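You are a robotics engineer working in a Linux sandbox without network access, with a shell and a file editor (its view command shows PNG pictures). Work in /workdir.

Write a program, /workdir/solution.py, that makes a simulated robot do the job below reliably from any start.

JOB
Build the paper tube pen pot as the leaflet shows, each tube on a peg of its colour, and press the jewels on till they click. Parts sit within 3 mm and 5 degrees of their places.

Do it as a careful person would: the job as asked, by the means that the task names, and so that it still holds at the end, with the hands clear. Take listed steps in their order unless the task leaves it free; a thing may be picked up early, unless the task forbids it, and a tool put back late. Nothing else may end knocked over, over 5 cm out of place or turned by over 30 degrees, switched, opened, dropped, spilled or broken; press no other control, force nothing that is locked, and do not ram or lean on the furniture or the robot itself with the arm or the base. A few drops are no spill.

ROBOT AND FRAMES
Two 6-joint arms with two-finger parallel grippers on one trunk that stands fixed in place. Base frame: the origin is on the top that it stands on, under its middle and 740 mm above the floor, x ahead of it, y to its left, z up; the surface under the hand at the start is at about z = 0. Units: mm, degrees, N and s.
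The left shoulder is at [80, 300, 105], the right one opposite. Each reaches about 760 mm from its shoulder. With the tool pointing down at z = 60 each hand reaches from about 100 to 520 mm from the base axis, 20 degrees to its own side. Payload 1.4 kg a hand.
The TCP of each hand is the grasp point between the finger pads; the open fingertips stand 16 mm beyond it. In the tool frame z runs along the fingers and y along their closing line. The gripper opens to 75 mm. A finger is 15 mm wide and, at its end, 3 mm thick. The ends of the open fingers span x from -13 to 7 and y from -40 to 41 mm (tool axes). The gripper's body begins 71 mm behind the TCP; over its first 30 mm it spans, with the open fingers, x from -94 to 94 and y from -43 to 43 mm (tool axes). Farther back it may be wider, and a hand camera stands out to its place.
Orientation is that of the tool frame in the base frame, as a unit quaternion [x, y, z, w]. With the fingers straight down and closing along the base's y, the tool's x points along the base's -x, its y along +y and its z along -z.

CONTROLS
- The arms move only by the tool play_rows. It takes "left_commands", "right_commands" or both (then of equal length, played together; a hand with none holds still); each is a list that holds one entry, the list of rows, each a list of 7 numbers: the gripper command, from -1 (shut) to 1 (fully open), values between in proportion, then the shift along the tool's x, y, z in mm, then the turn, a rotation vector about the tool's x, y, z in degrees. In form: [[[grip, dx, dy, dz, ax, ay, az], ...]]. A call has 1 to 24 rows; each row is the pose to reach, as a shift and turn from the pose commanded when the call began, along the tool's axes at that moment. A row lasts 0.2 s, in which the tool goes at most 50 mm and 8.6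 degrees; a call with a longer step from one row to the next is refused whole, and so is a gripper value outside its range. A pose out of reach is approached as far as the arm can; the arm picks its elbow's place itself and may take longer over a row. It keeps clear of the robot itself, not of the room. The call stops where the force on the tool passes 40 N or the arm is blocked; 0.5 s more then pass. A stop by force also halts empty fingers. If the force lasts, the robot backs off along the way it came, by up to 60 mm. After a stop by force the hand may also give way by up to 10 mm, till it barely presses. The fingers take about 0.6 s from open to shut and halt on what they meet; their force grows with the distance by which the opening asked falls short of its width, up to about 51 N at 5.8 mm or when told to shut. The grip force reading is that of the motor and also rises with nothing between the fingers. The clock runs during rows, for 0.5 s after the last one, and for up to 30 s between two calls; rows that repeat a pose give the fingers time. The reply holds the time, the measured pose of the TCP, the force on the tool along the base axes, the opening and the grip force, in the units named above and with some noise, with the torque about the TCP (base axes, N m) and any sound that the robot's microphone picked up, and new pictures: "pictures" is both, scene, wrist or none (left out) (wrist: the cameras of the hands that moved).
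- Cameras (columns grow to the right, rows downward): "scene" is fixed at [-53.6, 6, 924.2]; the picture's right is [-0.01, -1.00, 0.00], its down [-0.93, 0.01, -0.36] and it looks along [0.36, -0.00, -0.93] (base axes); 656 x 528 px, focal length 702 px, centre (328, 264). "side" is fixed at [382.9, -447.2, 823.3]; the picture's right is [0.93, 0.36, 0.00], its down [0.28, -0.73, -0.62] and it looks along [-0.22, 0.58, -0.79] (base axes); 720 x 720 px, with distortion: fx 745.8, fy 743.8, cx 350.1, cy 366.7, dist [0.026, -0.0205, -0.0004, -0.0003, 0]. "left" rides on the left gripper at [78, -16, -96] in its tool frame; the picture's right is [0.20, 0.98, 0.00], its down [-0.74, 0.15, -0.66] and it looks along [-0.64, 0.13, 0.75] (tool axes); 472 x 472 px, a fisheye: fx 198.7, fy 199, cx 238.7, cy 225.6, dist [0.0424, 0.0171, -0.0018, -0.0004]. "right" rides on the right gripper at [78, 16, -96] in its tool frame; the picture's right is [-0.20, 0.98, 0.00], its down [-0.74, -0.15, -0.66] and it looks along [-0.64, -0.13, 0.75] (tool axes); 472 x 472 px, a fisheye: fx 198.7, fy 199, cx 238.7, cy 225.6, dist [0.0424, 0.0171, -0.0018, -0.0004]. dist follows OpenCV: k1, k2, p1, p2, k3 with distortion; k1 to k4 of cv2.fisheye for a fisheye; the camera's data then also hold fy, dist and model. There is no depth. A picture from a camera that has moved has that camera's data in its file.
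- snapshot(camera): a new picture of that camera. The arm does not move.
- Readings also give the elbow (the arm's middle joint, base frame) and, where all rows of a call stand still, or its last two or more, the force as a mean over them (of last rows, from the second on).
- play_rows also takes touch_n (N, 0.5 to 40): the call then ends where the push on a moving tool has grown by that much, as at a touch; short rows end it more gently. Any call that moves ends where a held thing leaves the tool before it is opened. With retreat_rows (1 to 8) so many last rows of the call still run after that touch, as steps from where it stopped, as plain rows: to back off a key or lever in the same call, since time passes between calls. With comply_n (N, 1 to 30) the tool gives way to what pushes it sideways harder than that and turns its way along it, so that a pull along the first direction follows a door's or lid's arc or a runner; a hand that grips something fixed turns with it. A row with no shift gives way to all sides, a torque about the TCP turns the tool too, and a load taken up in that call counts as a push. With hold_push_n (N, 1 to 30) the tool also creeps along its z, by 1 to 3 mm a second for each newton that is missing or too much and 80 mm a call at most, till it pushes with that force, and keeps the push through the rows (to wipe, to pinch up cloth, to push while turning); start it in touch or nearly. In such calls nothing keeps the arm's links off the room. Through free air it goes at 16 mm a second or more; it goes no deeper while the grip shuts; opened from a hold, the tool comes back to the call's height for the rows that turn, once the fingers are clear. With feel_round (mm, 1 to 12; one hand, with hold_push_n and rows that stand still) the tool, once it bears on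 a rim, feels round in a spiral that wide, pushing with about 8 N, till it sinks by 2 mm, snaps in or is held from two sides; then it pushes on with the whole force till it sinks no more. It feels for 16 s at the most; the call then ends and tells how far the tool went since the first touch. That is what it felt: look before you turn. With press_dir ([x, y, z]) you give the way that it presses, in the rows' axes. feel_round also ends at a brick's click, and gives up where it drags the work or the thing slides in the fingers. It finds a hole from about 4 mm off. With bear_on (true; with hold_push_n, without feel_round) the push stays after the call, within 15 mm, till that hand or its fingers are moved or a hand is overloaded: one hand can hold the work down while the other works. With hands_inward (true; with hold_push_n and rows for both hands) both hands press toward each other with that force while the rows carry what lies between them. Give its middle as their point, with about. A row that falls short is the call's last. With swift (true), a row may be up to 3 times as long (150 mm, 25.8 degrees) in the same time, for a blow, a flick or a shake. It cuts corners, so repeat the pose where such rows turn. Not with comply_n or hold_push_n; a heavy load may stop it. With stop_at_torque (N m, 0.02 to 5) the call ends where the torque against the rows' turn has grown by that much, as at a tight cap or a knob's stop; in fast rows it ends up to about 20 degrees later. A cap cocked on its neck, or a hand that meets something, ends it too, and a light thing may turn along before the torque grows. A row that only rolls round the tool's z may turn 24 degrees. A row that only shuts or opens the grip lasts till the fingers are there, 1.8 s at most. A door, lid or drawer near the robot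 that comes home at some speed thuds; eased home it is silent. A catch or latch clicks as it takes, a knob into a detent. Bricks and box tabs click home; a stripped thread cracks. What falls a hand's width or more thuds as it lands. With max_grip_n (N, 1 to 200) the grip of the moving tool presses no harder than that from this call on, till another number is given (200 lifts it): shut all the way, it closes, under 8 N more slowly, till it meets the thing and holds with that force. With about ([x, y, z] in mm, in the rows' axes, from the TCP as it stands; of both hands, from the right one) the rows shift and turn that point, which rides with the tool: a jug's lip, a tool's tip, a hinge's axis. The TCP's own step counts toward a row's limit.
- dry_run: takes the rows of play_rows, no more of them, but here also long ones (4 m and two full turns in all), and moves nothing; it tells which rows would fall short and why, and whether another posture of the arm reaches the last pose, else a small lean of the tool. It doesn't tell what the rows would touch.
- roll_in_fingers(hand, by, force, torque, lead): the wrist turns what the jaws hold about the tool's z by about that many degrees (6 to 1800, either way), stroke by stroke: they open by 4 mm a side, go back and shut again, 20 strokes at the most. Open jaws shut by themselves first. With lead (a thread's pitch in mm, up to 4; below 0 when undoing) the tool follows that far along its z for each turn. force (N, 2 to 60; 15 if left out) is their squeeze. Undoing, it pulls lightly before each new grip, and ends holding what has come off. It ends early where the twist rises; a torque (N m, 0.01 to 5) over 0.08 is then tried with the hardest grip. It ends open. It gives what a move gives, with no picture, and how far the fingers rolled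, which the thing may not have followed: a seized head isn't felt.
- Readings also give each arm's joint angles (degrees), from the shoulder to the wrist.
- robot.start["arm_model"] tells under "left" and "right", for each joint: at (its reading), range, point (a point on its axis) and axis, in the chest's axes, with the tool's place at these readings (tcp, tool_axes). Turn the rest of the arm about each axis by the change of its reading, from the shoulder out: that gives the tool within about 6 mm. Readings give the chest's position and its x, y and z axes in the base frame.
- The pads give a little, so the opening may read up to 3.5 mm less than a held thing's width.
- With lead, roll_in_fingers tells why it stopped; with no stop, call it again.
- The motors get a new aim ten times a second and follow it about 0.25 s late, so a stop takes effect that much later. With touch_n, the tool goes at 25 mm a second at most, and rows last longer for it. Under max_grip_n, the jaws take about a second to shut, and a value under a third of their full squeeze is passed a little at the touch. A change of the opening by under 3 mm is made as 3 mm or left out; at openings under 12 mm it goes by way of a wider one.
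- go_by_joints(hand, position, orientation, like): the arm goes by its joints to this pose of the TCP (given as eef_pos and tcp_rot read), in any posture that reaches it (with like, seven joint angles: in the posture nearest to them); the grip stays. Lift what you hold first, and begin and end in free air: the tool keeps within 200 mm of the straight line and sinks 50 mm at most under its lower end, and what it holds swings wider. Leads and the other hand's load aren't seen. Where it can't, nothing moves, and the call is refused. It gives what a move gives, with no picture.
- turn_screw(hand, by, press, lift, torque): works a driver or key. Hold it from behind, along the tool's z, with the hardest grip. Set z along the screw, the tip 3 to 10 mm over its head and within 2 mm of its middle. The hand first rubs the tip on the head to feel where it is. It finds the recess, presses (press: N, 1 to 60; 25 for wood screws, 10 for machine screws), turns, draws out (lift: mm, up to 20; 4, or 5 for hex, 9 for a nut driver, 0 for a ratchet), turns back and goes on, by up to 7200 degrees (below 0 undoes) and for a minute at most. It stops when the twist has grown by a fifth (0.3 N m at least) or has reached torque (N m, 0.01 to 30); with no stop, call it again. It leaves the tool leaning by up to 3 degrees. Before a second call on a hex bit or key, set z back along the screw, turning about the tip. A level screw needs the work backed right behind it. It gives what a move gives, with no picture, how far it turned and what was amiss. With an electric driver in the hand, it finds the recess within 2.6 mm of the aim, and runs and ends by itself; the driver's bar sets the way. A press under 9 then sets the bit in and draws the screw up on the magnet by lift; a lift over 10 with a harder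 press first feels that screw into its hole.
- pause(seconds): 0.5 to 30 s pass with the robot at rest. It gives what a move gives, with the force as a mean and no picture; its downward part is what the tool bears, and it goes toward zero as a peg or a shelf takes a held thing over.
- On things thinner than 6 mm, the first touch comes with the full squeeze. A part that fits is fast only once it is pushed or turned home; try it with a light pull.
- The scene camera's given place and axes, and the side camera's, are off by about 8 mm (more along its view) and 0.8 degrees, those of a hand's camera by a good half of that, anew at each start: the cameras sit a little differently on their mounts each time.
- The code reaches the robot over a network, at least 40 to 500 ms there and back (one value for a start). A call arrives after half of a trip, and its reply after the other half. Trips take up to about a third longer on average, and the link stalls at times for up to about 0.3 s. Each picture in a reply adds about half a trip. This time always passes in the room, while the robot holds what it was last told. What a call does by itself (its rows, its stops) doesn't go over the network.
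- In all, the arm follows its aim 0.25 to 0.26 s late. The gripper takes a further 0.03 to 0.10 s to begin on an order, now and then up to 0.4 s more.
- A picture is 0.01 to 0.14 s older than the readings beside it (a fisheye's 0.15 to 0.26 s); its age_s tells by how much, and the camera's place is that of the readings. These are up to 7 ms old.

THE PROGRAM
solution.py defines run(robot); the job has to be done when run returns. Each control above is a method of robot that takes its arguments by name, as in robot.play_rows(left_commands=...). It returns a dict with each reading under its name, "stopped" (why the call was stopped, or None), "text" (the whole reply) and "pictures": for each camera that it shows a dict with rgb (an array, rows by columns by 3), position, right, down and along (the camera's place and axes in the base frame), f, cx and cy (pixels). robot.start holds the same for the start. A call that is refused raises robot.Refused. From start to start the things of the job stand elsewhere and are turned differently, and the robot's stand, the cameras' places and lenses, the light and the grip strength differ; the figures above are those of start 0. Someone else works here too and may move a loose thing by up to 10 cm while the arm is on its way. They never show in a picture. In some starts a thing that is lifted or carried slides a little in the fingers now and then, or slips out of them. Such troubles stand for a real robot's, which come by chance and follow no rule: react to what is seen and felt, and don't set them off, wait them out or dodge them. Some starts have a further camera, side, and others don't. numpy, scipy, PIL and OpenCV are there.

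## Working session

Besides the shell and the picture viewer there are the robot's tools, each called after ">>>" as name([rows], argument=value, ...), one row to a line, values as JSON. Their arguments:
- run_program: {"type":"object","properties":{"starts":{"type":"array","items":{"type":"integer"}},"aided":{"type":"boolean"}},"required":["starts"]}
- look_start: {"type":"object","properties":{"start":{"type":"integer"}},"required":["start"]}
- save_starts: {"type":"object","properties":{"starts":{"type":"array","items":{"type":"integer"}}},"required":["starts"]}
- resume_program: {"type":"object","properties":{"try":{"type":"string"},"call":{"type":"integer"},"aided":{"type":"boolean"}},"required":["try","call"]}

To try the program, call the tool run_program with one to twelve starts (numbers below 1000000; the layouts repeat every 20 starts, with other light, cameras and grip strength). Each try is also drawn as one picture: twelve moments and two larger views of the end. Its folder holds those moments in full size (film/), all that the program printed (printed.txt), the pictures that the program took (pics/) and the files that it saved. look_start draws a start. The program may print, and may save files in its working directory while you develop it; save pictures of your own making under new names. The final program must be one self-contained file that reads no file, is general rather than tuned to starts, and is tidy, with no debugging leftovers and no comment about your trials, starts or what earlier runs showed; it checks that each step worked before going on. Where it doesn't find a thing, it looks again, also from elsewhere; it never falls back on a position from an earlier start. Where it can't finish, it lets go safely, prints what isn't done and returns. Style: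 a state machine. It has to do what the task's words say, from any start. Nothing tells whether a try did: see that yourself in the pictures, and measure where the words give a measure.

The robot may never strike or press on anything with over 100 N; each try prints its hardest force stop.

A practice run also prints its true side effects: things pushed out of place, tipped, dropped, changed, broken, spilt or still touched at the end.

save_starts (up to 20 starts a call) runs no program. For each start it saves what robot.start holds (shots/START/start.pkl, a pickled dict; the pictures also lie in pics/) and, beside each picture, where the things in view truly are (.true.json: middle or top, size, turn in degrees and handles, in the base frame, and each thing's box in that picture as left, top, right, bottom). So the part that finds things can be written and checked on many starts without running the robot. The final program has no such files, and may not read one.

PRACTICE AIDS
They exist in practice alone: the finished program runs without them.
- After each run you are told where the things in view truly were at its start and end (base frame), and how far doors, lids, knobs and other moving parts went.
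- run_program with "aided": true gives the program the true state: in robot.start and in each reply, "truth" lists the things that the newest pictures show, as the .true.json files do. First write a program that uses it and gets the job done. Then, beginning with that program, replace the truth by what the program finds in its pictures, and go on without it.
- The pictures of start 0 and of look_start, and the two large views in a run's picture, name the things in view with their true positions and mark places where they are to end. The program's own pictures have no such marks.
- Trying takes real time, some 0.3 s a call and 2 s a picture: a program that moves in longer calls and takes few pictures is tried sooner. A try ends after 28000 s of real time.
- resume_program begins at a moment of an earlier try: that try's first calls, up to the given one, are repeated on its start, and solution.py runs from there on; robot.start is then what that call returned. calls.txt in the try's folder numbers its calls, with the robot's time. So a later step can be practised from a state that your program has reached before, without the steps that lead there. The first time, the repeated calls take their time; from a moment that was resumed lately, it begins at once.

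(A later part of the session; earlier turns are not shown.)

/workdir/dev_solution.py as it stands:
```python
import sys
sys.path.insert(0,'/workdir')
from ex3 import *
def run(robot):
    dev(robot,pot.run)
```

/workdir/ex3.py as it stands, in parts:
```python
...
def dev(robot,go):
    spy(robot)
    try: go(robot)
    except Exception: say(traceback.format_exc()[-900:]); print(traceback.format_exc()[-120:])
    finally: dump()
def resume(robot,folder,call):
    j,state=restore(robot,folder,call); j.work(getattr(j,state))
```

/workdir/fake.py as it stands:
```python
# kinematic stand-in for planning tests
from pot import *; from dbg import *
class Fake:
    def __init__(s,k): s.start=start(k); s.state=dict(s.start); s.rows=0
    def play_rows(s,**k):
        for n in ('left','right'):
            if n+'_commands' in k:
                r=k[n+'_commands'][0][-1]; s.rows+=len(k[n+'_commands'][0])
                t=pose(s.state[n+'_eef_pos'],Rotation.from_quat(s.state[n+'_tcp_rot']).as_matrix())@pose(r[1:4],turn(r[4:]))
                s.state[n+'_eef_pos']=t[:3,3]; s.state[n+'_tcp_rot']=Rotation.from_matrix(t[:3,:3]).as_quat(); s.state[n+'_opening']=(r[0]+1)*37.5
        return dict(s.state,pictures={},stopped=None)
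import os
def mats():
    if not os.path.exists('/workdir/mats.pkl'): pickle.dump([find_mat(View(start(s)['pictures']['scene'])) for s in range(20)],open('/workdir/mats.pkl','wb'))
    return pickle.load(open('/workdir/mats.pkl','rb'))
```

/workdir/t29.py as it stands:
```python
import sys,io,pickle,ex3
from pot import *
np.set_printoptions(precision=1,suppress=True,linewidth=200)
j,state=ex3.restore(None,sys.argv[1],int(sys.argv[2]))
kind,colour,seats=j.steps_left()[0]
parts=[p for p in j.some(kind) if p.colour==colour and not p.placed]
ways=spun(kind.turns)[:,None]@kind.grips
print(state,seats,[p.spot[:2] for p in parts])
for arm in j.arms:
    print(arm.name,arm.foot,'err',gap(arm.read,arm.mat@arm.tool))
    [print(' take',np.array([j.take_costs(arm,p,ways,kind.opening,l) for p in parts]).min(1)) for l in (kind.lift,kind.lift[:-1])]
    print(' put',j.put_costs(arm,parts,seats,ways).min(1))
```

```bash
cd /workdir && python3 t29.py 019_start68 178; (python3 t20.py 0 1 2 3 4 5 6 7 8 9 > v/p1.txt 2>&1 &) ; python3 t20.py 10 11 12 13 14 15 16 17 18 19 > v/p2.txt 2>&1; sleep 20; cat v/p1.txt v/p2.txt
```

```text
choose [11] [array([-39.9, 168.2])]
left [-176.3  153.8   64.1] err [-5.8 -0.3  1.5  0.8 -0.5  2.2]
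 take [[inf 2.6 inf inf inf inf]]
 take [[1.  0.7 2.3 3.6 inf 1.9]]
 put [[inf inf inf inf inf inf]]
right [-174.7 -446.2   64.1] err [-13.   12.6   6.9   2.2  -4.8   3.5]
 take [[inf inf inf inf inf inf]]
 take [[inf inf inf inf inf inf]]
 put [[inf inf inf 0.6 0.9 inf]]
0 18 rt0/22 rt1/30 rt2/46 rt5/46 rt0/22 rt1/38 rt2/38 rt3/30 rt1/30 rt1/30 rt2/38 lt1/30 lr1/22 ld2/30 lj3/14 lj3/14 lj4/30 lj5/30 DONE rows 1451 cpu 6
1 18 rt0/22 rt1/30 rt2/46 lt2/30 lt0/22 lt0/30 lt1/30 lt2/38 lt0/22 lt1/30 lt2/30 lt2/38 lr1/22 ld3/30 lj3/22 lj4/30 rj3/14 rj4/22 DONE rows 1428 cpu 6
2 18 rt0/22 rt1/30 rt2/46 rt5/46 rt0/22 rt1/38 rt2/38 rt3/30 rt1/30 rt1/38 rt2/38 lt1/22 lr1/22 ld2/30 lj3/14 lj3/14 lj4/22 lj5/30 DONE rows 1434 cpu 6
3 18 lt0/22 lt0/22 lt1/22 lt1/22 lt0/22 lt0/22 lt1/30 lt2/30 lt0/22 lt1/30 lt2/22 lt3/30 lr1/22 rd4/54 rj3/22 rj5/30 lj3/14 lj5/30 DONE rows 1564 cpu 10
4 18 rt0/22 rt0/22 rt1/30 rt3/38 rt0/22 rt1/30 rt2/22 lt2/38 lt1/30 lt1/30 lt3/22 lt3/46 lr1/22 ld2/30 lj3/14 lj4/22 lj5/30 lj5/30 DONE rows 1400 cpu 6
5 18 rt0/22 rt1/30 rt2/46 rt4/46 rt0/22 rt1/38 rt2/38 rt3/30 rt1/22 rt1/30 rt2/38 lt1/30 lr1/22 ld2/30 lj3/14 lj3/14 lj4/22 ASIDE(l -7.4 [-28. -19. -63.] pitch32 [180.   0.]) lj3/14 DONE rows 1519 cpu 9
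6 18 rt0/22 rt1/30 rt1/38 rt2/46 rt0/22 rt1/30 rt2/30 rt3/46 rt1/22 rt1/38 rt2/30 rt3/46 lr1/22 ld3/38 lj3/14 lj4/22 rj3/14 rj4/22 DONE rows 1437 cpu 6
7 18 rt0/22 rt1/30 rt2/38 lt1/22 lt0/22 lt1/38 lt2/30 rt3/38 rt2/30 rt2/38 rt3/46 rt3/30 rr2/30 rd1/30 rj2/14 rj2/14 rj2/14 rj3/14 DONE rows 1560 cpu 7
8 18 lt0/22 lt0/22 lt1/22 lt3/22 lt0/22 lt0/22 lt2/30 lt4/30 lt0/22 lt0/22 lt1/30 lt5/22 lr1/22 rd4/46 rj3/22 rj4/22 rj5/30 lj3/14 DONE rows 1498 cpu 6
9 18 lt0/22 lt1/30 lt2/30 lt2/30 lt0/22 lt1/30 lt2/38 lt3/46 lt1/22 lt1/38 lt2/30 lt3/46 lr1/22 ld3/30 lj3/14 lj3/14 lj4/22 rj4/22 DONE rows 1412 cpu 6
10 18 lt0/22 lt0/22 lt1/22 lt1/22 lt0/22 lt0/30 lt1/30 lt2/38 lt0/22 lt1/22 lt2/30 lt3/38 lr1/22 ld4/46 lj3/22 lj4/30 lj5/30 lj5/22 DONE rows 1430 cpu 6
11 18 rt0/22 rt1/30 rt1/38 rt2/46 rt0/22 rt1/30 rt2/30 rt3/38 rt1/22 rt1/38 rt2/30 rt3/46 lr1/22 ld3/30 lj3/14 lj4/30 lj6/38 ASIDE(r -8.3 [ 13. -10.  51.] pitch16 [150. -60.]) rj3/14 DONE rows 1541 cpu 9
12 18 rt0/22 rt1/30 rt1/38 rt2/46 rt0/22 rt1/30 rt2/30 rt3/38 rt1/22 rt1/38 rt2/30 rt3/46 lr1/22 ld3/38 lj4/30 rj3/14 rj4/22 ASIDE(r -6.3 [ 47. -24.  87.] pitch47 [180.   0.]) rj5/30 DONE rows 1551 cpu 10
13 18 lt0/22 lt0/22 lt1/22 lt1/22 lt0/22 lt0/22 lt1/30 lt2/30 lt0/22 lt0/22 lt2/30 lt3/30 lr1/22 rd4/54 rj4/30 lj2/14 lj3/14 !!there is no free way ASIDE(l -2.4 [-44. -27. -80.] pitch47 [180.   0.]) lj3/14 DONE rows 1741 cpu 21
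14 18 rt0/22 rt1/30 rt2/46 rt4/46 rt0/22 rt1/38 rt2/38 rt4/30 rt1/30 rt1/30 rt2/38 lt1/30 lr1/22 ld2/30 lj3/22 lj4/22 lj5/30 rj5/22 DONE rows 1465 cpu 6
15 17 lt0/22 lt0/22 lt1/22 lt1/22 lt0/22 lt0/22 lt1/30 lt2/30 lt0/22 lt1/30 lt2/22 lt3/30 lr1/22 rd4/54 rj3/22 rj5/38 lj3/22 !!no jewel for this step is seen !!no jewel for this step is seen !!no jewel for this step is seen !!no jewel for this step is seen !!no jewel for this step is seen !!no jewel for this step is seen !!no jewel for this step is seen !!no jewel for this step is seen !!no jewel for this step is seen LEFT no jewel for this step is seen rows 2371 cpu 11
16 18 rt0/22 rt1/30 lt1/22 lt3/22 lt0/22 lt0/22 lt2/30 lt3/38 lt0/22 lt0/22 lt1/30 lt4/22 lr1/22 ld4/30 lj2/14 lj3/22 lj3/14 lj5/38 DONE rows 1419 cpu 6
17 18 lt0/22 lt0/22 lt1/22 lt3/22 lt0/22 lt0/22 lt2/30 lt3/38 lt0/22 lt1/22 lt1/30 lt4/30 lr1/22 ld3/30 lj2/14 lj3/22 lj4/22 lj5/30 DONE rows 1420 cpu 6
18 18 lt0/22 lt0/22 lt1/22 lt1/22 lt0/22 lt0/22 lt1/30 lt2/30 lt0/22 lt0/22 lt2/30 lt3/30 lr1/22 rd4/54 rj3/22 rj5/30 rj5/38 lj3/14 DONE rows 1506 cpu 9
19 18 lt0/22 lt0/22 lt1/22 lt1/22 lt0/22 lt0/30 lt1/30 lt2/38 lt0/22 lt1/22 lt2/30 lt3/38 lr1/22 ld4/46 lj2/14 lj3/22 lj4/22 lj5/30 DONE rows 1480 cpu 6
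```

```bash
cd /workdir && cat > solution.py <<'EOF'
import sys
sys.path.insert(0,'/workdir')
from ex3 import *
def run(robot):
    dev(robot,lambda r: resume(r,'019_start68',178))
EOF
ls runs/019_start68
```

```text
calls.txt
film
film.png
log.pkl
moves.pkl
out.txt
pics
printed.txt
snap.pkl
solution.py
```

>>> resume_program(try="019_start68", call=178)

```text
start 68: the program ran to its end; ended at 867 s after 197 calls; force stops 0; side effects: none; picture: runs/024_start68/film.png
truly, at the start (base frame, mm): gold paper tube middle [254.0, 315.0, 53.0], turned -90.0 degrees; black paper tube middle [199.0, 262.0, 53.0], turned -90.0 degrees; purple paper tube middle [199.0, -21.0, 53.0], turned -90.0 degrees; purple paper tube middle [254.0, 368.0, 53.0], turned -90.0 degrees; black paper tube middle [254.0, -21.0, 53.0], turned -90.0 degrees; gold paper tube middle [199.0, 368.0, 53.0], turned -90.0 degrees; gold paper tube middle [199.0, 32.0, 53.0], turned -90.0 degrees; black paper tube middle [199.0, -74.0, 53.0], turned -90.0 degrees; purple paper tube middle [254.0, -74.0, 53.0], turned -90.0 degrees; purple paper tube middle [199.0, 315.0, 53.0], turned -90.0 degrees; black paper tube middle [254.0, 262.0, 53.0], turned -90.0 degrees; gold paper tube middle [254.0, 32.0, 53.0], turned -90.0 degrees; glitter rim middle [383.0, 313.0, 20.0], turned 135.0 degrees; pot divider middle [359.0, 147.0, 68.0], turned -90.0 degrees; red jewel middle [434.0, -36.0, 16.0], turned -140.0 degrees; red jewel middle [323.0, 79.0, 16.0], turned 85.0 degrees
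truly, at the end (base frame, mm): gold paper tube middle [248.0, 186.0, 67.0], turned -126.0 degrees; black paper tube middle [209.0, 176.0, 67.0], turned -120.0 degrees; purple paper tube middle [198.0, 158.0, 67.0], turned -107.0 degrees; purple paper tube middle [276.0, 157.0, 67.0], turned 180.0 degrees; black paper tube middle [209.0, 119.0, 67.0], turned -62.0 degrees; gold paper tube middle [248.0, 108.0, 67.0], turned -165.0 degrees; gold paper tube middle [227.0, 186.0, 67.0], turned -31.0 degrees; black paper tube middle [266.0, 119.0, 67.0], turned -30.0 degrees; purple paper tube middle [198.0, 137.0, 67.0], turned -90.0 degrees; purple paper tube middle [276.0, 137.0, 67.0], turned 165.0 degrees; black paper tube middle [266.0, 176.0, 67.0], turned -121.0 degrees; gold paper tube middle [226.0, 108.0, 67.0], turned -90.0 degrees; glitter rim middle [237.0, 146.0, 115.0], turned 91.0 degrees; pot divider middle [237.0, 147.0, 82.0], turned -90.0 degrees; red jewel middle [210.0, 174.0, 130.0], turned -139.0 degrees; red jewel middle [210.0, 118.0, 130.0], turned 71.0 degrees
The pen pot is built.
```

```bash
cd /workdir && grep -E "TROUBLE|STATE|SLID|grid lost|thud|CHOOSE|placed" runs/024_start68/out.txt | cut -c1-170; cp dev_solution.py solution.py
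```

```text
426s #180 CHOOSE left purple tube at [-39.9 168.2] cost 3.9 rel 25 pitch 22
456s #194   placed v11 [-0.5 -0.2 -0.2  0.  -0.1 -0. ] 0.93 True
456s #194 CHOOSE left  rim at [144.2 166.2] cost 1.1 rel 18 pitch 22
491s #213   placed v29 [ 0.2 -0.4 -0.3  0.  -0.  -0.5] 0.97 True
495s #214 CHOOSE right  divider at [120.3   0.2] cost 2.7 rel 34 pitch 46
511s #220     watch v35 d=[ 9.5 -0.4 -0.8  0.   3.1 -0.2] gain=0.20 SLID op=2.1 off=[  2.5  -8.7 103.3] tilt=3.1 F=[0.7, -0.6, -1.0]
511s #220 TROUBLE in carry Trouble('the divider slid in the fingers') v35
511s #221     watch v36 d=[ 0.  0.  0.  0. -0.  0.] gain=0.00 SLID op=2.1 off=[  2.6  -8.8 103.3] tilt=3.0 F=[0.7, -0.6, -1.0]
511s #221 STATE recover -> put_down
515s #222     watch v37 d=[-0.9 -0.1  0.9  0.1 -0.6 -0. ] gain=0.00 SLID op=2.1 off=[ 2.4  1.1 54.3] tilt=0.9 F=[0.3, 0.0, 0.3]
517s #223     watch v38 d=[-0.   0.1 -0.4 -0.   0.1  0. ] gain=0.00 SLID op=2.1 off=[ 0.3 -1.6 38.5] tilt=0.4 F=[1.2, 0.7, 0.8]
520s #224     watch v39 d=[-0.   0.1  0.1 -0.1 -0.   0. ] gain=0.00 SLID op=2.1 off=[-0.8 -1.2  0.6] tilt=0.3 F=[-0.1, -0.3, 1.0]
524s #226 STATE put_down -> search
552s #237 CHOOSE right  divider at [120.3  -0.2] cost 2.7 rel 33 pitch 46
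584s #243     watch v54 d=[ 2.9  0.2  2.2 -0.1 -0.3  0.1] gain=0.16 SLID op=2.3 off=[ -0.1  -2.5 107. ] tilt=0.4 F=[-0.6, -0.9, -1.3]
584s #243 TROUBLE in carry Trouble('the divider slid in the fingers') v54
584s #244     watch v55 d=[ 0.  0. -0. -0.  0.  0.] gain=0.00 SLID op=2.3 off=[ -0.   -2.5 106.9] tilt=0.4 F=[-0.6, -0.9, -1.3]
584s #244 STATE recover -> put_down
589s #245     watch v56 d=[ 0. -0.  0.  0. -0.  0.] gain=0.00 SLID op=2.3 off=[ 1.3 -3.5 53. ] tilt=0.2 F=[0.9, -0.8, -1.0]
590s #246     watch v57 d=[-0. -0.  0. -0. -0. -0.] gain=0.00 SLID op=2.3 off=[ 0.  -1.4 37.6] tilt=0.4 F=[0.7, 0.5, 0.4]
592s #247     watch v58 d=[-0.5 -0.3  0.2  0.2 -0.2 -0.1] gain=0.00 SLID op=2.3 off=[ 0.8  1.2 40.7] tilt=0.6 F=[0.3, 1.0, 1.1]
595s #248     watch v59 d=[ 0.5  0.7 -0.5 -0.2  0.3  0.2] gain=0.00 SLID op=2.3 off=[-0.4  1.3  1.5] tilt=0.1 F=[-1.1, -0.2, -0.2]
598s #250 STATE put_down -> search
627s #261 CHOOSE right  divider at [120.4   1.7] cost 2.7 rel 34 pitch 46
674s #274   placed v80 [-0.3  0.  21.8  1.5 -0.1  0. ] 0.67 False
677s #275   placed v81 [-0.2 -1.2  0.1 -0.2 -0.1  0. ] 0.75 True
677s #275 CHOOSE right  jewel at [ 84.1 -68.1] cost 3.3 rel 4 pitch 22
713s #296   placed v99 [ 0.1 -0.   1.6  0.   0.   0. ] 0.84 True
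713s #296 CHOOSE right  jewel at [ 126.1 -124.1] cost 4.1 rel -2 pitch 22
751s #319   placed v119 [-0.5  0.2 -0.3 -0.  -0.   0. ] 0.83 True
751s #319 CHOOSE right  jewel at [ 195.4 -183.2] cost 4.9 rel 10 pitch 30
783s #335   placed v132 [ 0.2 -0.2  0.6 -0.   0.   0. ] 0.91 True
789s #337 CHOOSE left  jewel at [154.4 -33.1] cost 2.3 rel -31 pitch 14
806s #343     watch v138 d=[-2.2  0.6  4.2 -0.2  3.  -0. ] gain=0.07 SLID op=16.7 off=[ 5.6  0.7 28.2] tilt=3.2 F=[-0.4, -0.6, 0.0]
806s #343 TROUBLE in carry Trouble('the jewel slid in the fingers') v138
808s #344     watch v139 d=[ 0.  0.  0.  0. -0. -0.] gain=0.00 SLID op=16.7 off=[ 6.3 -1.4 78. ] tilt=3.3 F=[-0.5, 0.4, -0.4]
808s #344 STATE recover -> put_down
810s #345     watch v140 d=[ 0. -0.  0.  0.  0.  0.] gain=0.00 SLID op=16.7 off=[ -0.8   2.3 129.6] tilt=0.3 F=[-1.0, 0.3, -0.5]
815s #346     watch v141 d=[ 0.  0. -0. -0.  0. -0.] gain=0.00 SLID op=16.7 off=[ 1.2 -1.4 40.4] tilt=0.2 F=[0.8, 1.0, 0.0]
816s #347     watch v142 d=[-0. -0.  0.  0.  0. -0.] gain=0.00 SLID op=16.7 off=[ 0.6 -1.  39.8] tilt=0.1 F=[0.3, -0.2, 0.2]
819s #348     watch v143 d=[ 0. -0.  0.  0. -0.  0.] gain=0.00 SLID op=16.7 off=[-0.5  0.8 -0.9] tilt=0.3 F=[1.1, -0.1, 0.1]
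822s #350 STATE put_down -> choose
822s #350 CHOOSE left  jewel at [180.   0.] cost 2.9 rel -7 pitch 14
856s #370   placed v160 [ 0.  -0.1 -3.2  0.  -0.   0. ] 0.7 True
```

>>> run_program(starts=[69,74,75,76,77,78,79,88,93,117])

```text
start 69: the program ran to its end; ended at 618 s after 290 calls; force stops 0; side effects: none; picture: runs/025_start69/film.png
truly, at the start (base frame, mm): gold paper tube middle [304.0, 165.0, 53.0], turned -90.0 degrees; black paper tube middle [249.0, 112.0, 53.0], turned -90.0 degrees; purple paper tube middle [249.0, -171.0, 53.0], turned -90.0 degrees; purple paper tube middle [304.0, 218.0, 53.0], turned -90.0 degrees; black paper tube middle [304.0, -171.0, 53.0], turned -90.0 degrees; gold paper tube middle [249.0, 218.0, 53.0], turned -90.0 degrees; gold paper tube middle [249.0, -118.0, 53.0], turned -90.0 degrees; black paper tube middle [249.0, -224.0, 53.0], turned -90.0 degrees; purple paper tube middle [304.0, -224.0, 53.0], turned -90.0 degrees; purple paper tube middle [249.0, 165.0, 53.0], turned -90.0 degrees; black paper tube middle [304.0, 112.0, 53.0], turned -90.0 degrees; gold paper tube middle [304.0, -118.0, 53.0], turned -90.0 degrees; glitter rim middle [404.0, 211.0, 20.0], turned -84.0 degrees; pot divider middle [409.0, -3.0, 68.0], turned -90.0 degrees; red jewel middle [444.0, 20.0, 16.0], turned -26.0 degrees; red jewel middle [383.0, 107.0, 16.0], turned 96.0 degrees
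truly, at the end (base frame, mm): gold paper tube middle [277.0, -42.0, 67.0], turned -137.0 degrees; black paper tube middle [258.0, -32.0, 67.0], turned 166.0 degrees; purple paper tube middle [248.0, -14.0, 67.0], turned 15.0 degrees; purple paper tube middle [326.0, 7.0, 67.0], turned -60.0 degrees; black paper tube middle [316.0, -31.0, 67.0], turned -90.0 degrees; gold paper tube middle [277.0, 36.0, 67.0], turned -121.0 degrees; gold paper tube middle [298.0, 36.0, 67.0], turned -105.0 degrees; black paper tube middle [316.0, 25.0, 67.0], turned -75.0 degrees; purple paper tube middle [326.0, -13.0, 67.0], turned -30.0 degrees; purple paper tube middle [248.0, 8.0, 67.0], turned -104.0 degrees; black paper tube middle [258.0, 26.0, 67.0], turned -75.0 degrees; gold paper tube middle [297.0, -42.0, 67.0], turned -90.0 degrees; glitter rim middle [287.0, -2.0, 115.0], turned -90.0 degrees; pot divider middle [287.0, -3.0, 82.0], turned -90.0 degrees; red jewel middle [260.0, 25.0, 130.0], turned -10.0 degrees; red jewel middle [315.0, 25.0, 130.0], turned 112.0 degrees
The pen pot is built.

start 74: the program ran to its end; ended at 642 s after 304 calls; force stops 0; side effects: none; picture: runs/025_start74/film.png
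truly, at the start (base frame, mm): gold paper tube middle [254.0, 215.0, 53.0], turned -90.0 degrees; black paper tube middle [199.0, 162.0, 53.0], turned -90.0 degrees; purple paper tube middle [199.0, -121.0, 53.0], turned -90.0 degrees; purple paper tube middle [254.0, 268.0, 53.0], turned -90.0 degrees; black paper tube middle [254.0, -121.0, 53.0], turned -90.0 degrees; gold paper tube middle [199.0, 268.0, 53.0], turned -90.0 degrees; gold paper tube middle [199.0, -68.0, 53.0], turned -90.0 degrees; black paper tube middle [199.0, -174.0, 53.0], turned -90.0 degrees; purple paper tube middle [254.0, -174.0, 53.0], turned -90.0 degrees; purple paper tube middle [199.0, 215.0, 53.0], turned -90.0 degrees; black paper tube middle [254.0, 162.0, 53.0], turned -90.0 degrees; gold paper tube middle [254.0, -68.0, 53.0], turned -90.0 degrees; glitter rim middle [393.0, 177.0, 20.0], turned 100.0 degrees; pot divider middle [359.0, 47.0, 68.0], turned -90.0 degrees; red jewel middle [389.0, 32.0, 16.0], turned -101.0 degrees; red jewel middle [437.0, 20.0, 16.0], turned 137.0 degrees
truly, at the end (base frame, mm): gold paper tube middle [248.0, 86.0, 67.0], turned -134.0 degrees; black paper tube middle [208.0, 75.0, 67.0], turned -2.0 degrees; purple paper tube middle [276.0, 58.0, 67.0], turned -59.0 degrees; purple paper tube middle [198.0, 36.0, 67.0], turned -135.0 degrees; black paper tube middle [209.0, 18.0, 67.0], turned -60.0 degrees; gold paper tube middle [227.0, 8.0, 67.0], turned -120.0 degrees; gold paper tube middle [226.0, 86.0, 67.0], turned -104.0 degrees; black paper tube middle [266.0, 19.0, 67.0], turned -30.0 degrees; purple paper tube middle [198.0, 57.0, 67.0], turned -83.0 degrees; purple paper tube middle [276.0, 37.0, 67.0], turned -180.0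 degrees; black paper tube middle [266.0, 75.0, 67.0], turned -90.0 degrees; gold paper tube middle [248.0, 7.0, 67.0], turned -75.0 degrees; glitter rim middle [237.0, 47.0, 115.0], turned 92.0 degrees; pot divider middle [237.0, 47.0, 82.0], turned -90.0 degrees; red jewel middle [266.0, 21.0, 130.0], turned -97.0 degrees; red jewel middle [208.0, 74.0, 130.0], turned 127.0 degrees
The pen pot is built.

start 75: the program ran to its end; ended at 688 s after 311 calls; force stops 0; side effects: none; picture: runs/025_start75/film.png
truly, at the start (base frame, mm): gold paper tube middle [304.0, 315.0, 53.0], turned -90.0 degrees; black paper tube middle [249.0, 262.0, 53.0], turned -90.0 degrees; purple paper tube middle [249.0, -21.0, 53.0], turned -90.0 degrees; purple paper tube middle [304.0, 368.0, 53.0], turned -90.0 degrees; black paper tube middle [304.0, -21.0, 53.0], turned -90.0 degrees; gold paper tube middle [249.0, 368.0, 53.0], turned -90.0 degrees; gold paper tube middle [249.0, 32.0, 53.0], turned -90.0 degrees; black paper tube middle [249.0, -74.0, 53.0], turned -90.0 degrees; purple paper tube middle [304.0, -74.0, 53.0], turned -90.0 degrees; purple paper tube middle [249.0, 315.0, 53.0], turned -90.0 degrees; black paper tube middle [304.0, 262.0, 53.0], turned -90.0 degrees; gold paper tube middle [304.0, 32.0, 53.0], turned -90.0 degrees; glitter rim middle [396.0, 287.0, 20.0], turned -112.0 degrees; pot divider middle [409.0, 147.0, 68.0], turned -90.0 degrees; red jewel middle [391.0, 60.0, 16.0], turned -109.0 degrees; red jewel middle [453.0, 99.0, 16.0], turned 172.0 degrees
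truly, at the end (base frame, mm): gold paper tube middle [277.0, 108.0, 67.0], turned -135.0 degrees; black paper tube middle [316.0, 119.0, 67.0], turned -75.0 degrees; purple paper tube middle [327.0, 137.0, 67.0], turned -60.0 degrees; purple paper tube middle [326.0, 158.0, 67.0], turned -151.0 degrees; black paper tube middle [316.0, 176.0, 67.0], turned -60.0 degrees; gold paper tube middle [298.0, 186.0, 67.0], turned -121.0 degrees; gold paper tube middle [298.0, 108.0, 67.0], turned 0.0 degrees; black paper tube middle [259.0, 176.0, 67.0], turned -34.0 degrees; purple paper tube middle [248.0, 137.0, 67.0], turned -102.0 degrees; purple paper tube middle [249.0, 158.0, 67.0], turned 134.0 degrees; black paper tube middle [259.0, 119.0, 67.0], turned -120.0 degrees; gold paper tube middle [277.0, 186.0, 67.0], turned -75.0 degrees; glitter rim middle [287.0, 148.0, 115.0], turned -180.0 degrees; pot divider middle [288.0, 148.0, 82.0], turned -90.0 degrees; red jewel middle [259.0, 120.0, 130.0], turned -92.0 degrees; red jewel middle [259.0, 175.0, 130.0], turned 163.0 degrees
The pen pot is built.

start 76: the program ran to its end; ended at 592 s after 288 calls; force stops 0; side effects: none; picture: runs/025_start76/film.png
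truly, at the start (base frame, mm): gold paper tube middle [254.0, 265.0, 53.0], turned -90.0 degrees; black paper tube middle [199.0, 212.0, 53.0], turned -90.0 degrees; purple paper tube middle [199.0, -71.0, 53.0], turned -90.0 degrees; purple paper tube middle [254.0, 318.0, 53.0], turned -90.0 degrees; black paper tube middle [254.0, -71.0, 53.0], turned -90.0 degrees; gold paper tube middle [199.0, 318.0, 53.0], turned -90.0 degrees; gold paper tube middle [199.0, -18.0, 53.0], turned -90.0 degrees; black paper tube middle [199.0, -124.0, 53.0], turned -90.0 degrees; purple paper tube middle [254.0, -124.0, 53.0], turned -90.0 degrees; purple paper tube middle [199.0, 265.0, 53.0], turned -90.0 degrees; black paper tube middle [254.0, 212.0, 53.0], turned -90.0 degrees; gold paper tube middle [254.0, -18.0, 53.0], turned -90.0 degrees; glitter rim middle [366.0, 267.0, 20.0], turned -170.0 degrees; pot divider middle [359.0, 97.0, 68.0], turned -90.0 degrees; red jewel middle [404.0, 96.0, 16.0], turned 149.0 degrees; red jewel middle [450.0, -97.0, 16.0], turned -96.0 degrees
truly, at the end (base frame, mm): gold paper tube middle [247.0, 136.0, 67.0], turned -135.0 degrees; black paper tube middle [265.0, 69.0, 67.0], turned -89.0 degrees; purple paper tube middle [276.0, 107.0, 67.0], turned -60.0 degrees; purple paper tube middle [198.0, 87.0, 67.0], turned -165.0 degrees; black paper tube middle [209.0, 68.0, 67.0], turned -76.0 degrees; gold paper tube middle [227.0, 58.0, 67.0], turned -150.0 degrees; gold paper tube middle [227.0, 137.0, 67.0], turned -15.0 degrees; black paper tube middle [209.0, 125.0, 67.0], turned -30.0 degrees; purple paper tube middle [276.0, 87.0, 67.0], turned -132.0 degrees; purple paper tube middle [198.0, 107.0, 67.0], turned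 150.0 degrees; black paper tube middle [266.0, 126.0, 67.0], turned -90.0 degrees; gold paper tube middle [247.0, 58.0, 67.0], turned -121.0 degrees; glitter rim middle [238.0, 98.0, 115.0], turned -178.0 degrees; pot divider middle [237.0, 97.0, 82.0], turned -90.0 degrees; red jewel middle [267.0, 72.0, 130.0], turned -164.0 degrees; red jewel middle [265.0, 127.0, 130.0], turned -35.0 degrees
The pen pot is built.

start 77: the program ran to its end; ended at 634 s after 323 calls; force stops 0; side effects: none; picture: runs/025_start77/film.png
truly, at the start (base frame, mm): gold paper tube middle [254.0, 265.0, 53.0], turned -90.0 degrees; black paper tube middle [199.0, 212.0, 53.0], turned -90.0 degrees; purple paper tube middle [199.0, -71.0, 53.0], turned -90.0 degrees; purple paper tube middle [254.0, 318.0, 53.0], turned -90.0 degrees; black paper tube middle [254.0, -71.0, 53.0], turned -90.0 degrees; gold paper tube middle [199.0, 318.0, 53.0], turned -90.0 degrees; gold paper tube middle [199.0, -18.0, 53.0], turned -90.0 degrees; black paper tube middle [199.0, -124.0, 53.0], turned -90.0 degrees; purple paper tube middle [254.0, -124.0, 53.0], turned -90.0 degrees; purple paper tube middle [199.0, 265.0, 53.0], turned -90.0 degrees; black paper tube middle [254.0, 212.0, 53.0], turned -90.0 degrees; gold paper tube middle [254.0, -18.0, 53.0], turned -90.0 degrees; glitter rim middle [368.0, 220.0, 20.0], turned 91.0 degrees; pot divider middle [359.0, 97.0, 68.0], turned -90.0 degrees; red jewel middle [392.0, -64.0, 16.0], turned 172.0 degrees; red jewel middle [307.0, -99.0, 16.0], turned 21.0 degrees
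truly, at the end (base frame, mm): gold paper tube middle [247.0, 136.0, 67.0], turned -151.0 degrees; black paper tube middle [209.0, 125.0, 67.0], turned -105.0 degrees; purple paper tube middle [198.0, 87.0, 67.0], turned -31.0 degrees; purple paper tube middle [276.0, 107.0, 67.0], turned 180.0 degrees; black paper tube middle [209.0, 68.0, 67.0], turned -58.0 degrees; gold paper tube middle [227.0, 58.0, 67.0], turned -150.0 degrees; gold paper tube middle [227.0, 136.0, 67.0], turned -15.0 degrees; black paper tube middle [266.0, 69.0, 67.0], turned -120.0 degrees; purple paper tube middle [276.0, 86.0, 67.0], turned -114.0 degrees; purple paper tube middle [198.0, 107.0, 67.0], turned 149.0 degrees; black paper tube middle [265.0, 126.0, 67.0], turned -105.0 degrees; gold paper tube middle [248.0, 58.0, 67.0], turned -105.0 degrees; glitter rim middle [237.0, 97.0, 115.0], turned 91.0 degrees; pot divider middle [237.0, 97.0, 82.0], turned -90.0 degrees; red jewel middle [264.0, 125.0, 130.0], turned 143.0 degrees; red jewel middle [209.0, 124.0, 130.0], turned 50.0 degrees
The pen pot is built.

start 78: the program ran to its end; ended at 820 s after 378 calls; force stops 0; side effects: none; picture: runs/025_start78/film.png
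truly, at the start (base frame, mm): gold paper tube middle [304.0, 315.0, 53.0], turned -90.0 degrees; black paper tube middle [249.0, 262.0, 53.0], turned -90.0 degrees; purple paper tube middle [249.0, -21.0, 53.0], turned -90.0 degrees; purple paper tube middle [304.0, 368.0, 53.0], turned -90.0 degrees; black paper tube middle [304.0, -21.0, 53.0], turned -90.0 degrees; gold paper tube middle [249.0, 368.0, 53.0], turned -90.0 degrees; gold paper tube middle [249.0, 32.0, 53.0], turned -90.0 degrees; black paper tube middle [249.0, -74.0, 53.0], turned -90.0 degrees; purple paper tube middle [304.0, -74.0, 53.0], turned -90.0 degrees; purple paper tube middle [249.0, 315.0, 53.0], turned -90.0 degrees; black paper tube middle [304.0, 262.0, 53.0], turned -90.0 degrees; gold paper tube middle [304.0, 32.0, 53.0], turned -90.0 degrees; glitter rim middle [430.0, 263.0, 20.0], turned 32.0 degrees; pot divider middle [409.0, 147.0, 68.0], turned -90.0 degrees; red jewel middle [435.0, 102.0, 16.0], turned -178.0 degrees; red jewel middle [435.0, 58.0, 16.0], turned -140.0 degrees
truly, at the end (base frame, mm): gold paper tube middle [298.0, 108.0, 67.0], turned -119.0 degrees; black paper tube middle [316.0, 119.0, 67.0], turned -90.0 degrees; purple paper tube middle [326.0, 158.0, 67.0], turned -60.0 degrees; purple paper tube middle [248.0, 137.0, 67.0], turned -165.0 degrees; black paper tube middle [316.0, 176.0, 67.0], turned -74.0 degrees; gold paper tube middle [297.0, 186.0, 67.0], turned -120.0 degrees; gold paper tube middle [277.0, 109.0, 67.0], turned -16.0 degrees; black paper tube middle [258.0, 176.0, 67.0], turned -32.0 degrees; purple paper tube middle [326.0, 137.0, 67.0], turned -126.0 degrees; purple paper tube middle [248.0, 158.0, 67.0], turned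 151.0 degrees; black paper tube middle [258.0, 119.0, 67.0], turned -120.0 degrees; gold paper tube middle [277.0, 186.0, 67.0], turned -75.0 degrees; glitter rim middle [287.0, 148.0, 115.0], turned -1.0 degrees; pot divider middle [287.0, 148.0, 82.0], turned -90.0 degrees; red jewel middle [260.0, 176.0, 130.0], turned -178.0 degrees; red jewel middle [315.0, 121.0, 130.0], turned -96.0 degrees
The pen pot is built.

start 79: the program ran to its end; ended at 658 s after 329 calls; force stops 0; side effects: none; picture: runs/025_start79/film.png
truly, at the start (base frame, mm): gold paper tube middle [304.0, 265.0, 53.0], turned -90.0 degrees; black paper tube middle [249.0, 212.0, 53.0], turned -90.0 degrees; purple paper tube middle [249.0, -71.0, 53.0], turned -90.0 degrees; purple paper tube middle [304.0, 318.0, 53.0], turned -90.0 degrees; black paper tube middle [304.0, -71.0, 53.0], turned -90.0 degrees; gold paper tube middle [249.0, 318.0, 53.0], turned -90.0 degrees; gold paper tube middle [249.0, -18.0, 53.0], turned -90.0 degrees; black paper tube middle [249.0, -124.0, 53.0], turned -90.0 degrees; purple paper tube middle [304.0, -124.0, 53.0], turned -90.0 degrees; purple paper tube middle [249.0, 265.0, 53.0], turned -90.0 degrees; black paper tube middle [304.0, 212.0, 53.0], turned -90.0 degrees; gold paper tube middle [304.0, -18.0, 53.0], turned -90.0 degrees; glitter rim middle [446.0, 271.0, 20.0], turned 73.0 degrees; pot divider middle [409.0, 97.0, 68.0], turned -90.0 degrees; red jewel middle [463.0, -1.0, 16.0], turned -81.0 degrees; red jewel middle [388.0, 159.0, 16.0], turned -131.0 degrees
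truly, at the end (base frame, mm): gold paper tube middle [298.0, 136.0, 67.0], turned -120.0 degrees; black paper tube middle [259.0, 126.0, 67.0], turned -30.0 degrees; purple paper tube middle [248.0, 86.0, 67.0], turned -45.0 degrees; purple paper tube middle [326.0, 108.0, 67.0], turned 180.0 degrees; black paper tube middle [259.0, 68.0, 67.0], turned -72.0 degrees; gold paper tube middle [277.0, 136.0, 67.0], turned -134.0 degrees; gold paper tube middle [277.0, 58.0, 67.0], turned -30.0 degrees; black paper tube middle [316.0, 69.0, 67.0], turned -29.0 degrees; purple paper tube middle [248.0, 107.0, 67.0], turned -150.0 degrees; purple paper tube middle [326.0, 87.0, 67.0], turned 166.0 degrees; black paper tube middle [316.0, 126.0, 67.0], turned -120.0 degrees; gold paper tube middle [297.0, 58.0, 67.0], turned -75.0 degrees; glitter rim middle [288.0, 96.0, 115.0], turned -1.0 degrees; pot divider middle [287.0, 97.0, 82.0], turned -90.0 degrees; red jewel middle [315.0, 68.0, 130.0], turned -65.0 degrees; red jewel middle [261.0, 124.0, 130.0], turned -145.0 degrees
The pen pot is built.

start 88: the program ran to its end; ended at 688 s after 352 calls; force stops 0; side effects: none; picture: runs/025_start88/film.png
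truly, at the start (base frame, mm): gold paper tube middle [254.0, 315.0, 53.0], turned -90.0 degrees; black paper tube middle [199.0, 262.0, 53.0], turned -90.0 degrees; purple paper tube middle [199.0, -21.0, 53.0], turned -90.0 degrees; purple paper tube middle [254.0, 368.0, 53.0], turned -90.0 degrees; black paper tube middle [254.0, -21.0, 53.0], turned -90.0 degrees; gold paper tube middle [199.0, 368.0, 53.0], turned -90.0 degrees; gold paper tube middle [199.0, 32.0, 53.0], turned -90.0 degrees; black paper tube middle [199.0, -74.0, 53.0], turned -90.0 degrees; purple paper tube middle [254.0, -74.0, 53.0], turned -90.0 degrees; purple paper tube middle [199.0, 315.0, 53.0], turned -90.0 degrees; black paper tube middle [254.0, 262.0, 53.0], turned -90.0 degrees; gold paper tube middle [254.0, 32.0, 53.0], turned -90.0 degrees; glitter rim middle [383.0, 313.0, 20.0], turned 135.0 degrees; pot divider middle [359.0, 147.0, 68.0], turned -90.0 degrees; red jewel middle [434.0, -36.0, 16.0], turned -140.0 degrees; red jewel middle [323.0, 79.0, 16.0], turned 85.0 degrees
truly, at the end (base frame, mm): gold paper tube middle [247.0, 186.0, 67.0], turned -136.0 degrees; purple paper tube middle [276.0, 137.0, 67.0], turned -60.0 degrees; purple paper tube middle [276.0, 158.0, 67.0], turned 179.0 degrees; black paper tube middle [209.0, 118.0, 67.0], turned -75.0 degrees; gold paper tube middle [227.0, 186.0, 67.0], turned -153.0 degrees; gold paper tube middle [247.0, 108.0, 67.0], turned -15.0 degrees; black paper tube middle [209.0, 175.0, 67.0], turned -31.0 degrees; purple paper tube middle [198.0, 137.0, 67.0], turned -90.0 degrees; purple paper tube middle [198.0, 158.0, 67.0], turned -165.0 degrees; black paper tube middle [265.0, 176.0, 67.0], turned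 -121.0 degrees; gold paper tube middle [227.0, 108.0, 67.0], turned -76.0 degrees; glitter rim middle [238.0, 147.0, 115.0], turned -3.0 degrees; pot divider middle [237.0, 147.0, 82.0], turned -90.0 degrees; red jewel middle [212.0, 176.0, 130.0], turned -129.0 degrees; red jewel middle [209.0, 121.0, 130.0], turned 71.0 degrees; red jewel middle [267.0, 173.0, 130.0], turned 166.0 degrees
The pen pot is built.

start 93: the program ran to its end; ended at 795 s after 357 calls; force stops 0; side effects: none; picture: runs/025_start93/film.png
truly, at the start (base frame, mm): gold paper tube middle [304.0, 315.0, 53.0], turned -90.0 degrees; black paper tube middle [249.0, 262.0, 53.0], turned -90.0 degrees; purple paper tube middle [249.0, -21.0, 53.0], turned -90.0 degrees; purple paper tube middle [304.0, 368.0, 53.0], turned -90.0 degrees; black paper tube middle [304.0, -21.0, 53.0], turned -90.0 degrees; gold paper tube middle [249.0, 368.0, 53.0], turned -90.0 degrees; gold paper tube middle [249.0, 32.0, 53.0], turned -90.0 degrees; black paper tube middle [249.0, -74.0, 53.0], turned -90.0 degrees; purple paper tube middle [304.0, -74.0, 53.0], turned -90.0 degrees; purple paper tube middle [249.0, 315.0, 53.0], turned -90.0 degrees; black paper tube middle [304.0, 262.0, 53.0], turned -90.0 degrees; gold paper tube middle [304.0, 32.0, 53.0], turned -90.0 degrees; glitter rim middle [420.0, 330.0, 20.0], turned -141.0 degrees; pot divider middle [409.0, 147.0, 68.0], turned -90.0 degrees; red jewel middle [505.0, -13.0, 16.0], turned 0.0 degrees; red jewel middle [497.0, 215.0, 16.0], turned -26.0 degrees
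truly, at the end (base frame, mm): gold paper tube middle [277.0, 186.0, 67.0], turned -120.0 degrees; black paper tube middle [316.0, 119.0, 67.0], turned -90.0 degrees; purple paper tube middle [326.0, 137.0, 67.0], turned -75.0 degrees; purple paper tube middle [326.0, 157.0, 67.0], turned 180.0 degrees; black paper tube middle [259.0, 118.0, 67.0], turned -59.0 degrees; gold paper tube middle [298.0, 186.0, 67.0], turned -121.0 degrees; gold paper tube middle [298.0, 108.0, 67.0], turned -14.0 degrees; black paper tube middle [259.0, 176.0, 67.0], turned -31.0 degrees; purple paper tube middle [248.0, 137.0, 67.0], turned -109.0 degrees; purple paper tube middle [248.0, 158.0, 67.0], turned 151.0 degrees; black paper tube middle [316.0, 175.0, 67.0], turned -120.0 degrees; gold paper tube middle [277.0, 108.0, 67.0], turned -89.0 degrees; glitter rim middle [288.0, 148.0, 115.0], turned -180.0 degrees; pot divider middle [287.0, 147.0, 82.0], turned -90.0 degrees; red jewel middle [260.0, 120.0, 130.0], turned 15.0 degrees; red jewel middle [260.0, 175.0, 130.0], turned -42.0 degrees
The pen pot is built.

start 117: the program ran to its end; ended at 806 s after 340 calls; force stops 0; side effects: none; picture: runs/025_start117/film.png
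truly, at the start (base frame, mm): gold paper tube middle [254.0, 265.0, 53.0], turned -90.0 degrees; black paper tube middle [199.0, 212.0, 53.0], turned -90.0 degrees; purple paper tube middle [199.0, -71.0, 53.0], turned -90.0 degrees; purple paper tube middle [254.0, 318.0, 53.0], turned -90.0 degrees; black paper tube middle [254.0, -71.0, 53.0], turned -90.0 degrees; gold paper tube middle [199.0, 318.0, 53.0], turned -90.0 degrees; gold paper tube middle [199.0, -18.0, 53.0], turned -90.0 degrees; black paper tube middle [199.0, -124.0, 53.0], turned -90.0 degrees; purple paper tube middle [254.0, -124.0, 53.0], turned -90.0 degrees; purple paper tube middle [199.0, 265.0, 53.0], turned -90.0 degrees; black paper tube middle [254.0, 212.0, 53.0], turned -90.0 degrees; gold paper tube middle [254.0, -18.0, 53.0], turned -90.0 degrees; glitter rim middle [368.0, 220.0, 20.0], turned 91.0 degrees; pot divider middle [359.0, 97.0, 68.0], turned -90.0 degrees; red jewel middle [392.0, -64.0, 16.0], turned 172.0 degrees; red jewel middle [307.0, -99.0, 16.0], turned 21.0 degrees
truly, at the end (base frame, mm): gold paper tube middle [248.0, 58.0, 67.0], turned -146.0 degrees; black paper tube middle [209.0, 125.0, 67.0], turned -90.0 degrees; purple paper tube middle [276.0, 107.0, 67.0], turned -60.0 degrees; purple paper tube middle [198.0, 86.0, 67.0], turned 180.0 degrees; black paper tube middle [266.0, 125.0, 67.0], turned -61.0 degrees; gold paper tube middle [227.0, 58.0, 67.0], turned -172.0 degrees; gold paper tube middle [227.0, 136.0, 67.0], turned -15.0 degrees; black paper tube middle [265.0, 68.0, 67.0], turned -129.0 degrees; purple paper tube middle [276.0, 87.0, 67.0], turned -120.0 degrees; purple paper tube middle [198.0, 108.0, 67.0], turned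 149.0 degrees; black paper tube middle [209.0, 69.0, 67.0], turned -104.0 degrees; gold paper tube middle [248.0, 136.0, 67.0], turned -91.0 degrees; glitter rim middle [237.0, 97.0, 115.0], turned 90.0 degrees; pot divider middle [237.0, 97.0, 82.0], turned -90.0 degrees; red jewel middle [210.0, 69.0, 130.0], turned -144.0 degrees; red jewel middle [210.0, 124.0, 130.0], turned 36.0 degrees
The pen pot is built.
```

```bash
cd /workdir; for r in runs/025_*; do echo "== $r $(tail -1 $r/out.txt)"; grep -E "TROUBLE|STATE|grid lost|thud" $r/out.txt | cut -c1-190; grep -A1 -E "SLID" $r/out.txt | grep -E "gain=0.(0[6-9]|[1-9])" | cut -c1-150; done
```

```text
== runs/025_start117 806s #340 cpu 66
607s #250 TROUBLE in grasp Trouble('the jewel left the fingers') v234
610s #252 STATE recover -> search
491s #197     watch v186 d=[ 1.4 -0.8 -1.6  2.3  0.8 -1.4] gain=0.07 SLID op=26.1 off=[ -1.7  -0.  126.3] tilt=3.0 F=[-0.8, 0.1, -0.3]
== runs/025_start69 618s #290 cpu 54
== runs/025_start74 642s #304 cpu 55
== runs/025_start75 688s #311 cpu 57
== runs/025_start76 592s #288 cpu 54
== runs/025_start77 634s #323 cpu 57
525s #260 TROUBLE in press_on Trouble("the jewel doesn't click on") v246
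527s #261 STATE recover -> carry
== runs/025_start78 820s #378 cpu 97
411s #176 TROUBLE in approach Trouble("the rim isn't where it was") v166
414s #178 STATE recover -> search
641s #276 TROUBLE in carry Trouble('the jewel slid in the fingers') v252
643s #277 STATE recover -> put_down
657s #283 STATE put_down -> choose
729s #333 TROUBLE in press_on Trouble("the jewel doesn't click on") v307
731s #334 STATE recover -> carry
641s #276     watch v252 d=[-0.  -0.   2.1  0.   9.  -0. ] gain=0.09 SLID op=16.8 off=[  0.1   1.3 129.7] tilt=8.8 F=[-1.7, -0.1, -0.1]
== runs/025_start79 658s #329 cpu 63
== runs/025_start88 688s #352 cpu 65
434s #215 TROUBLE in lay_on Trouble("the rim doesn't sit on the tubes") v203
437s #216 STATE recover -> carry
== runs/025_start93 795s #357 cpu 74
725s #318 STATE put_down -> choose
```

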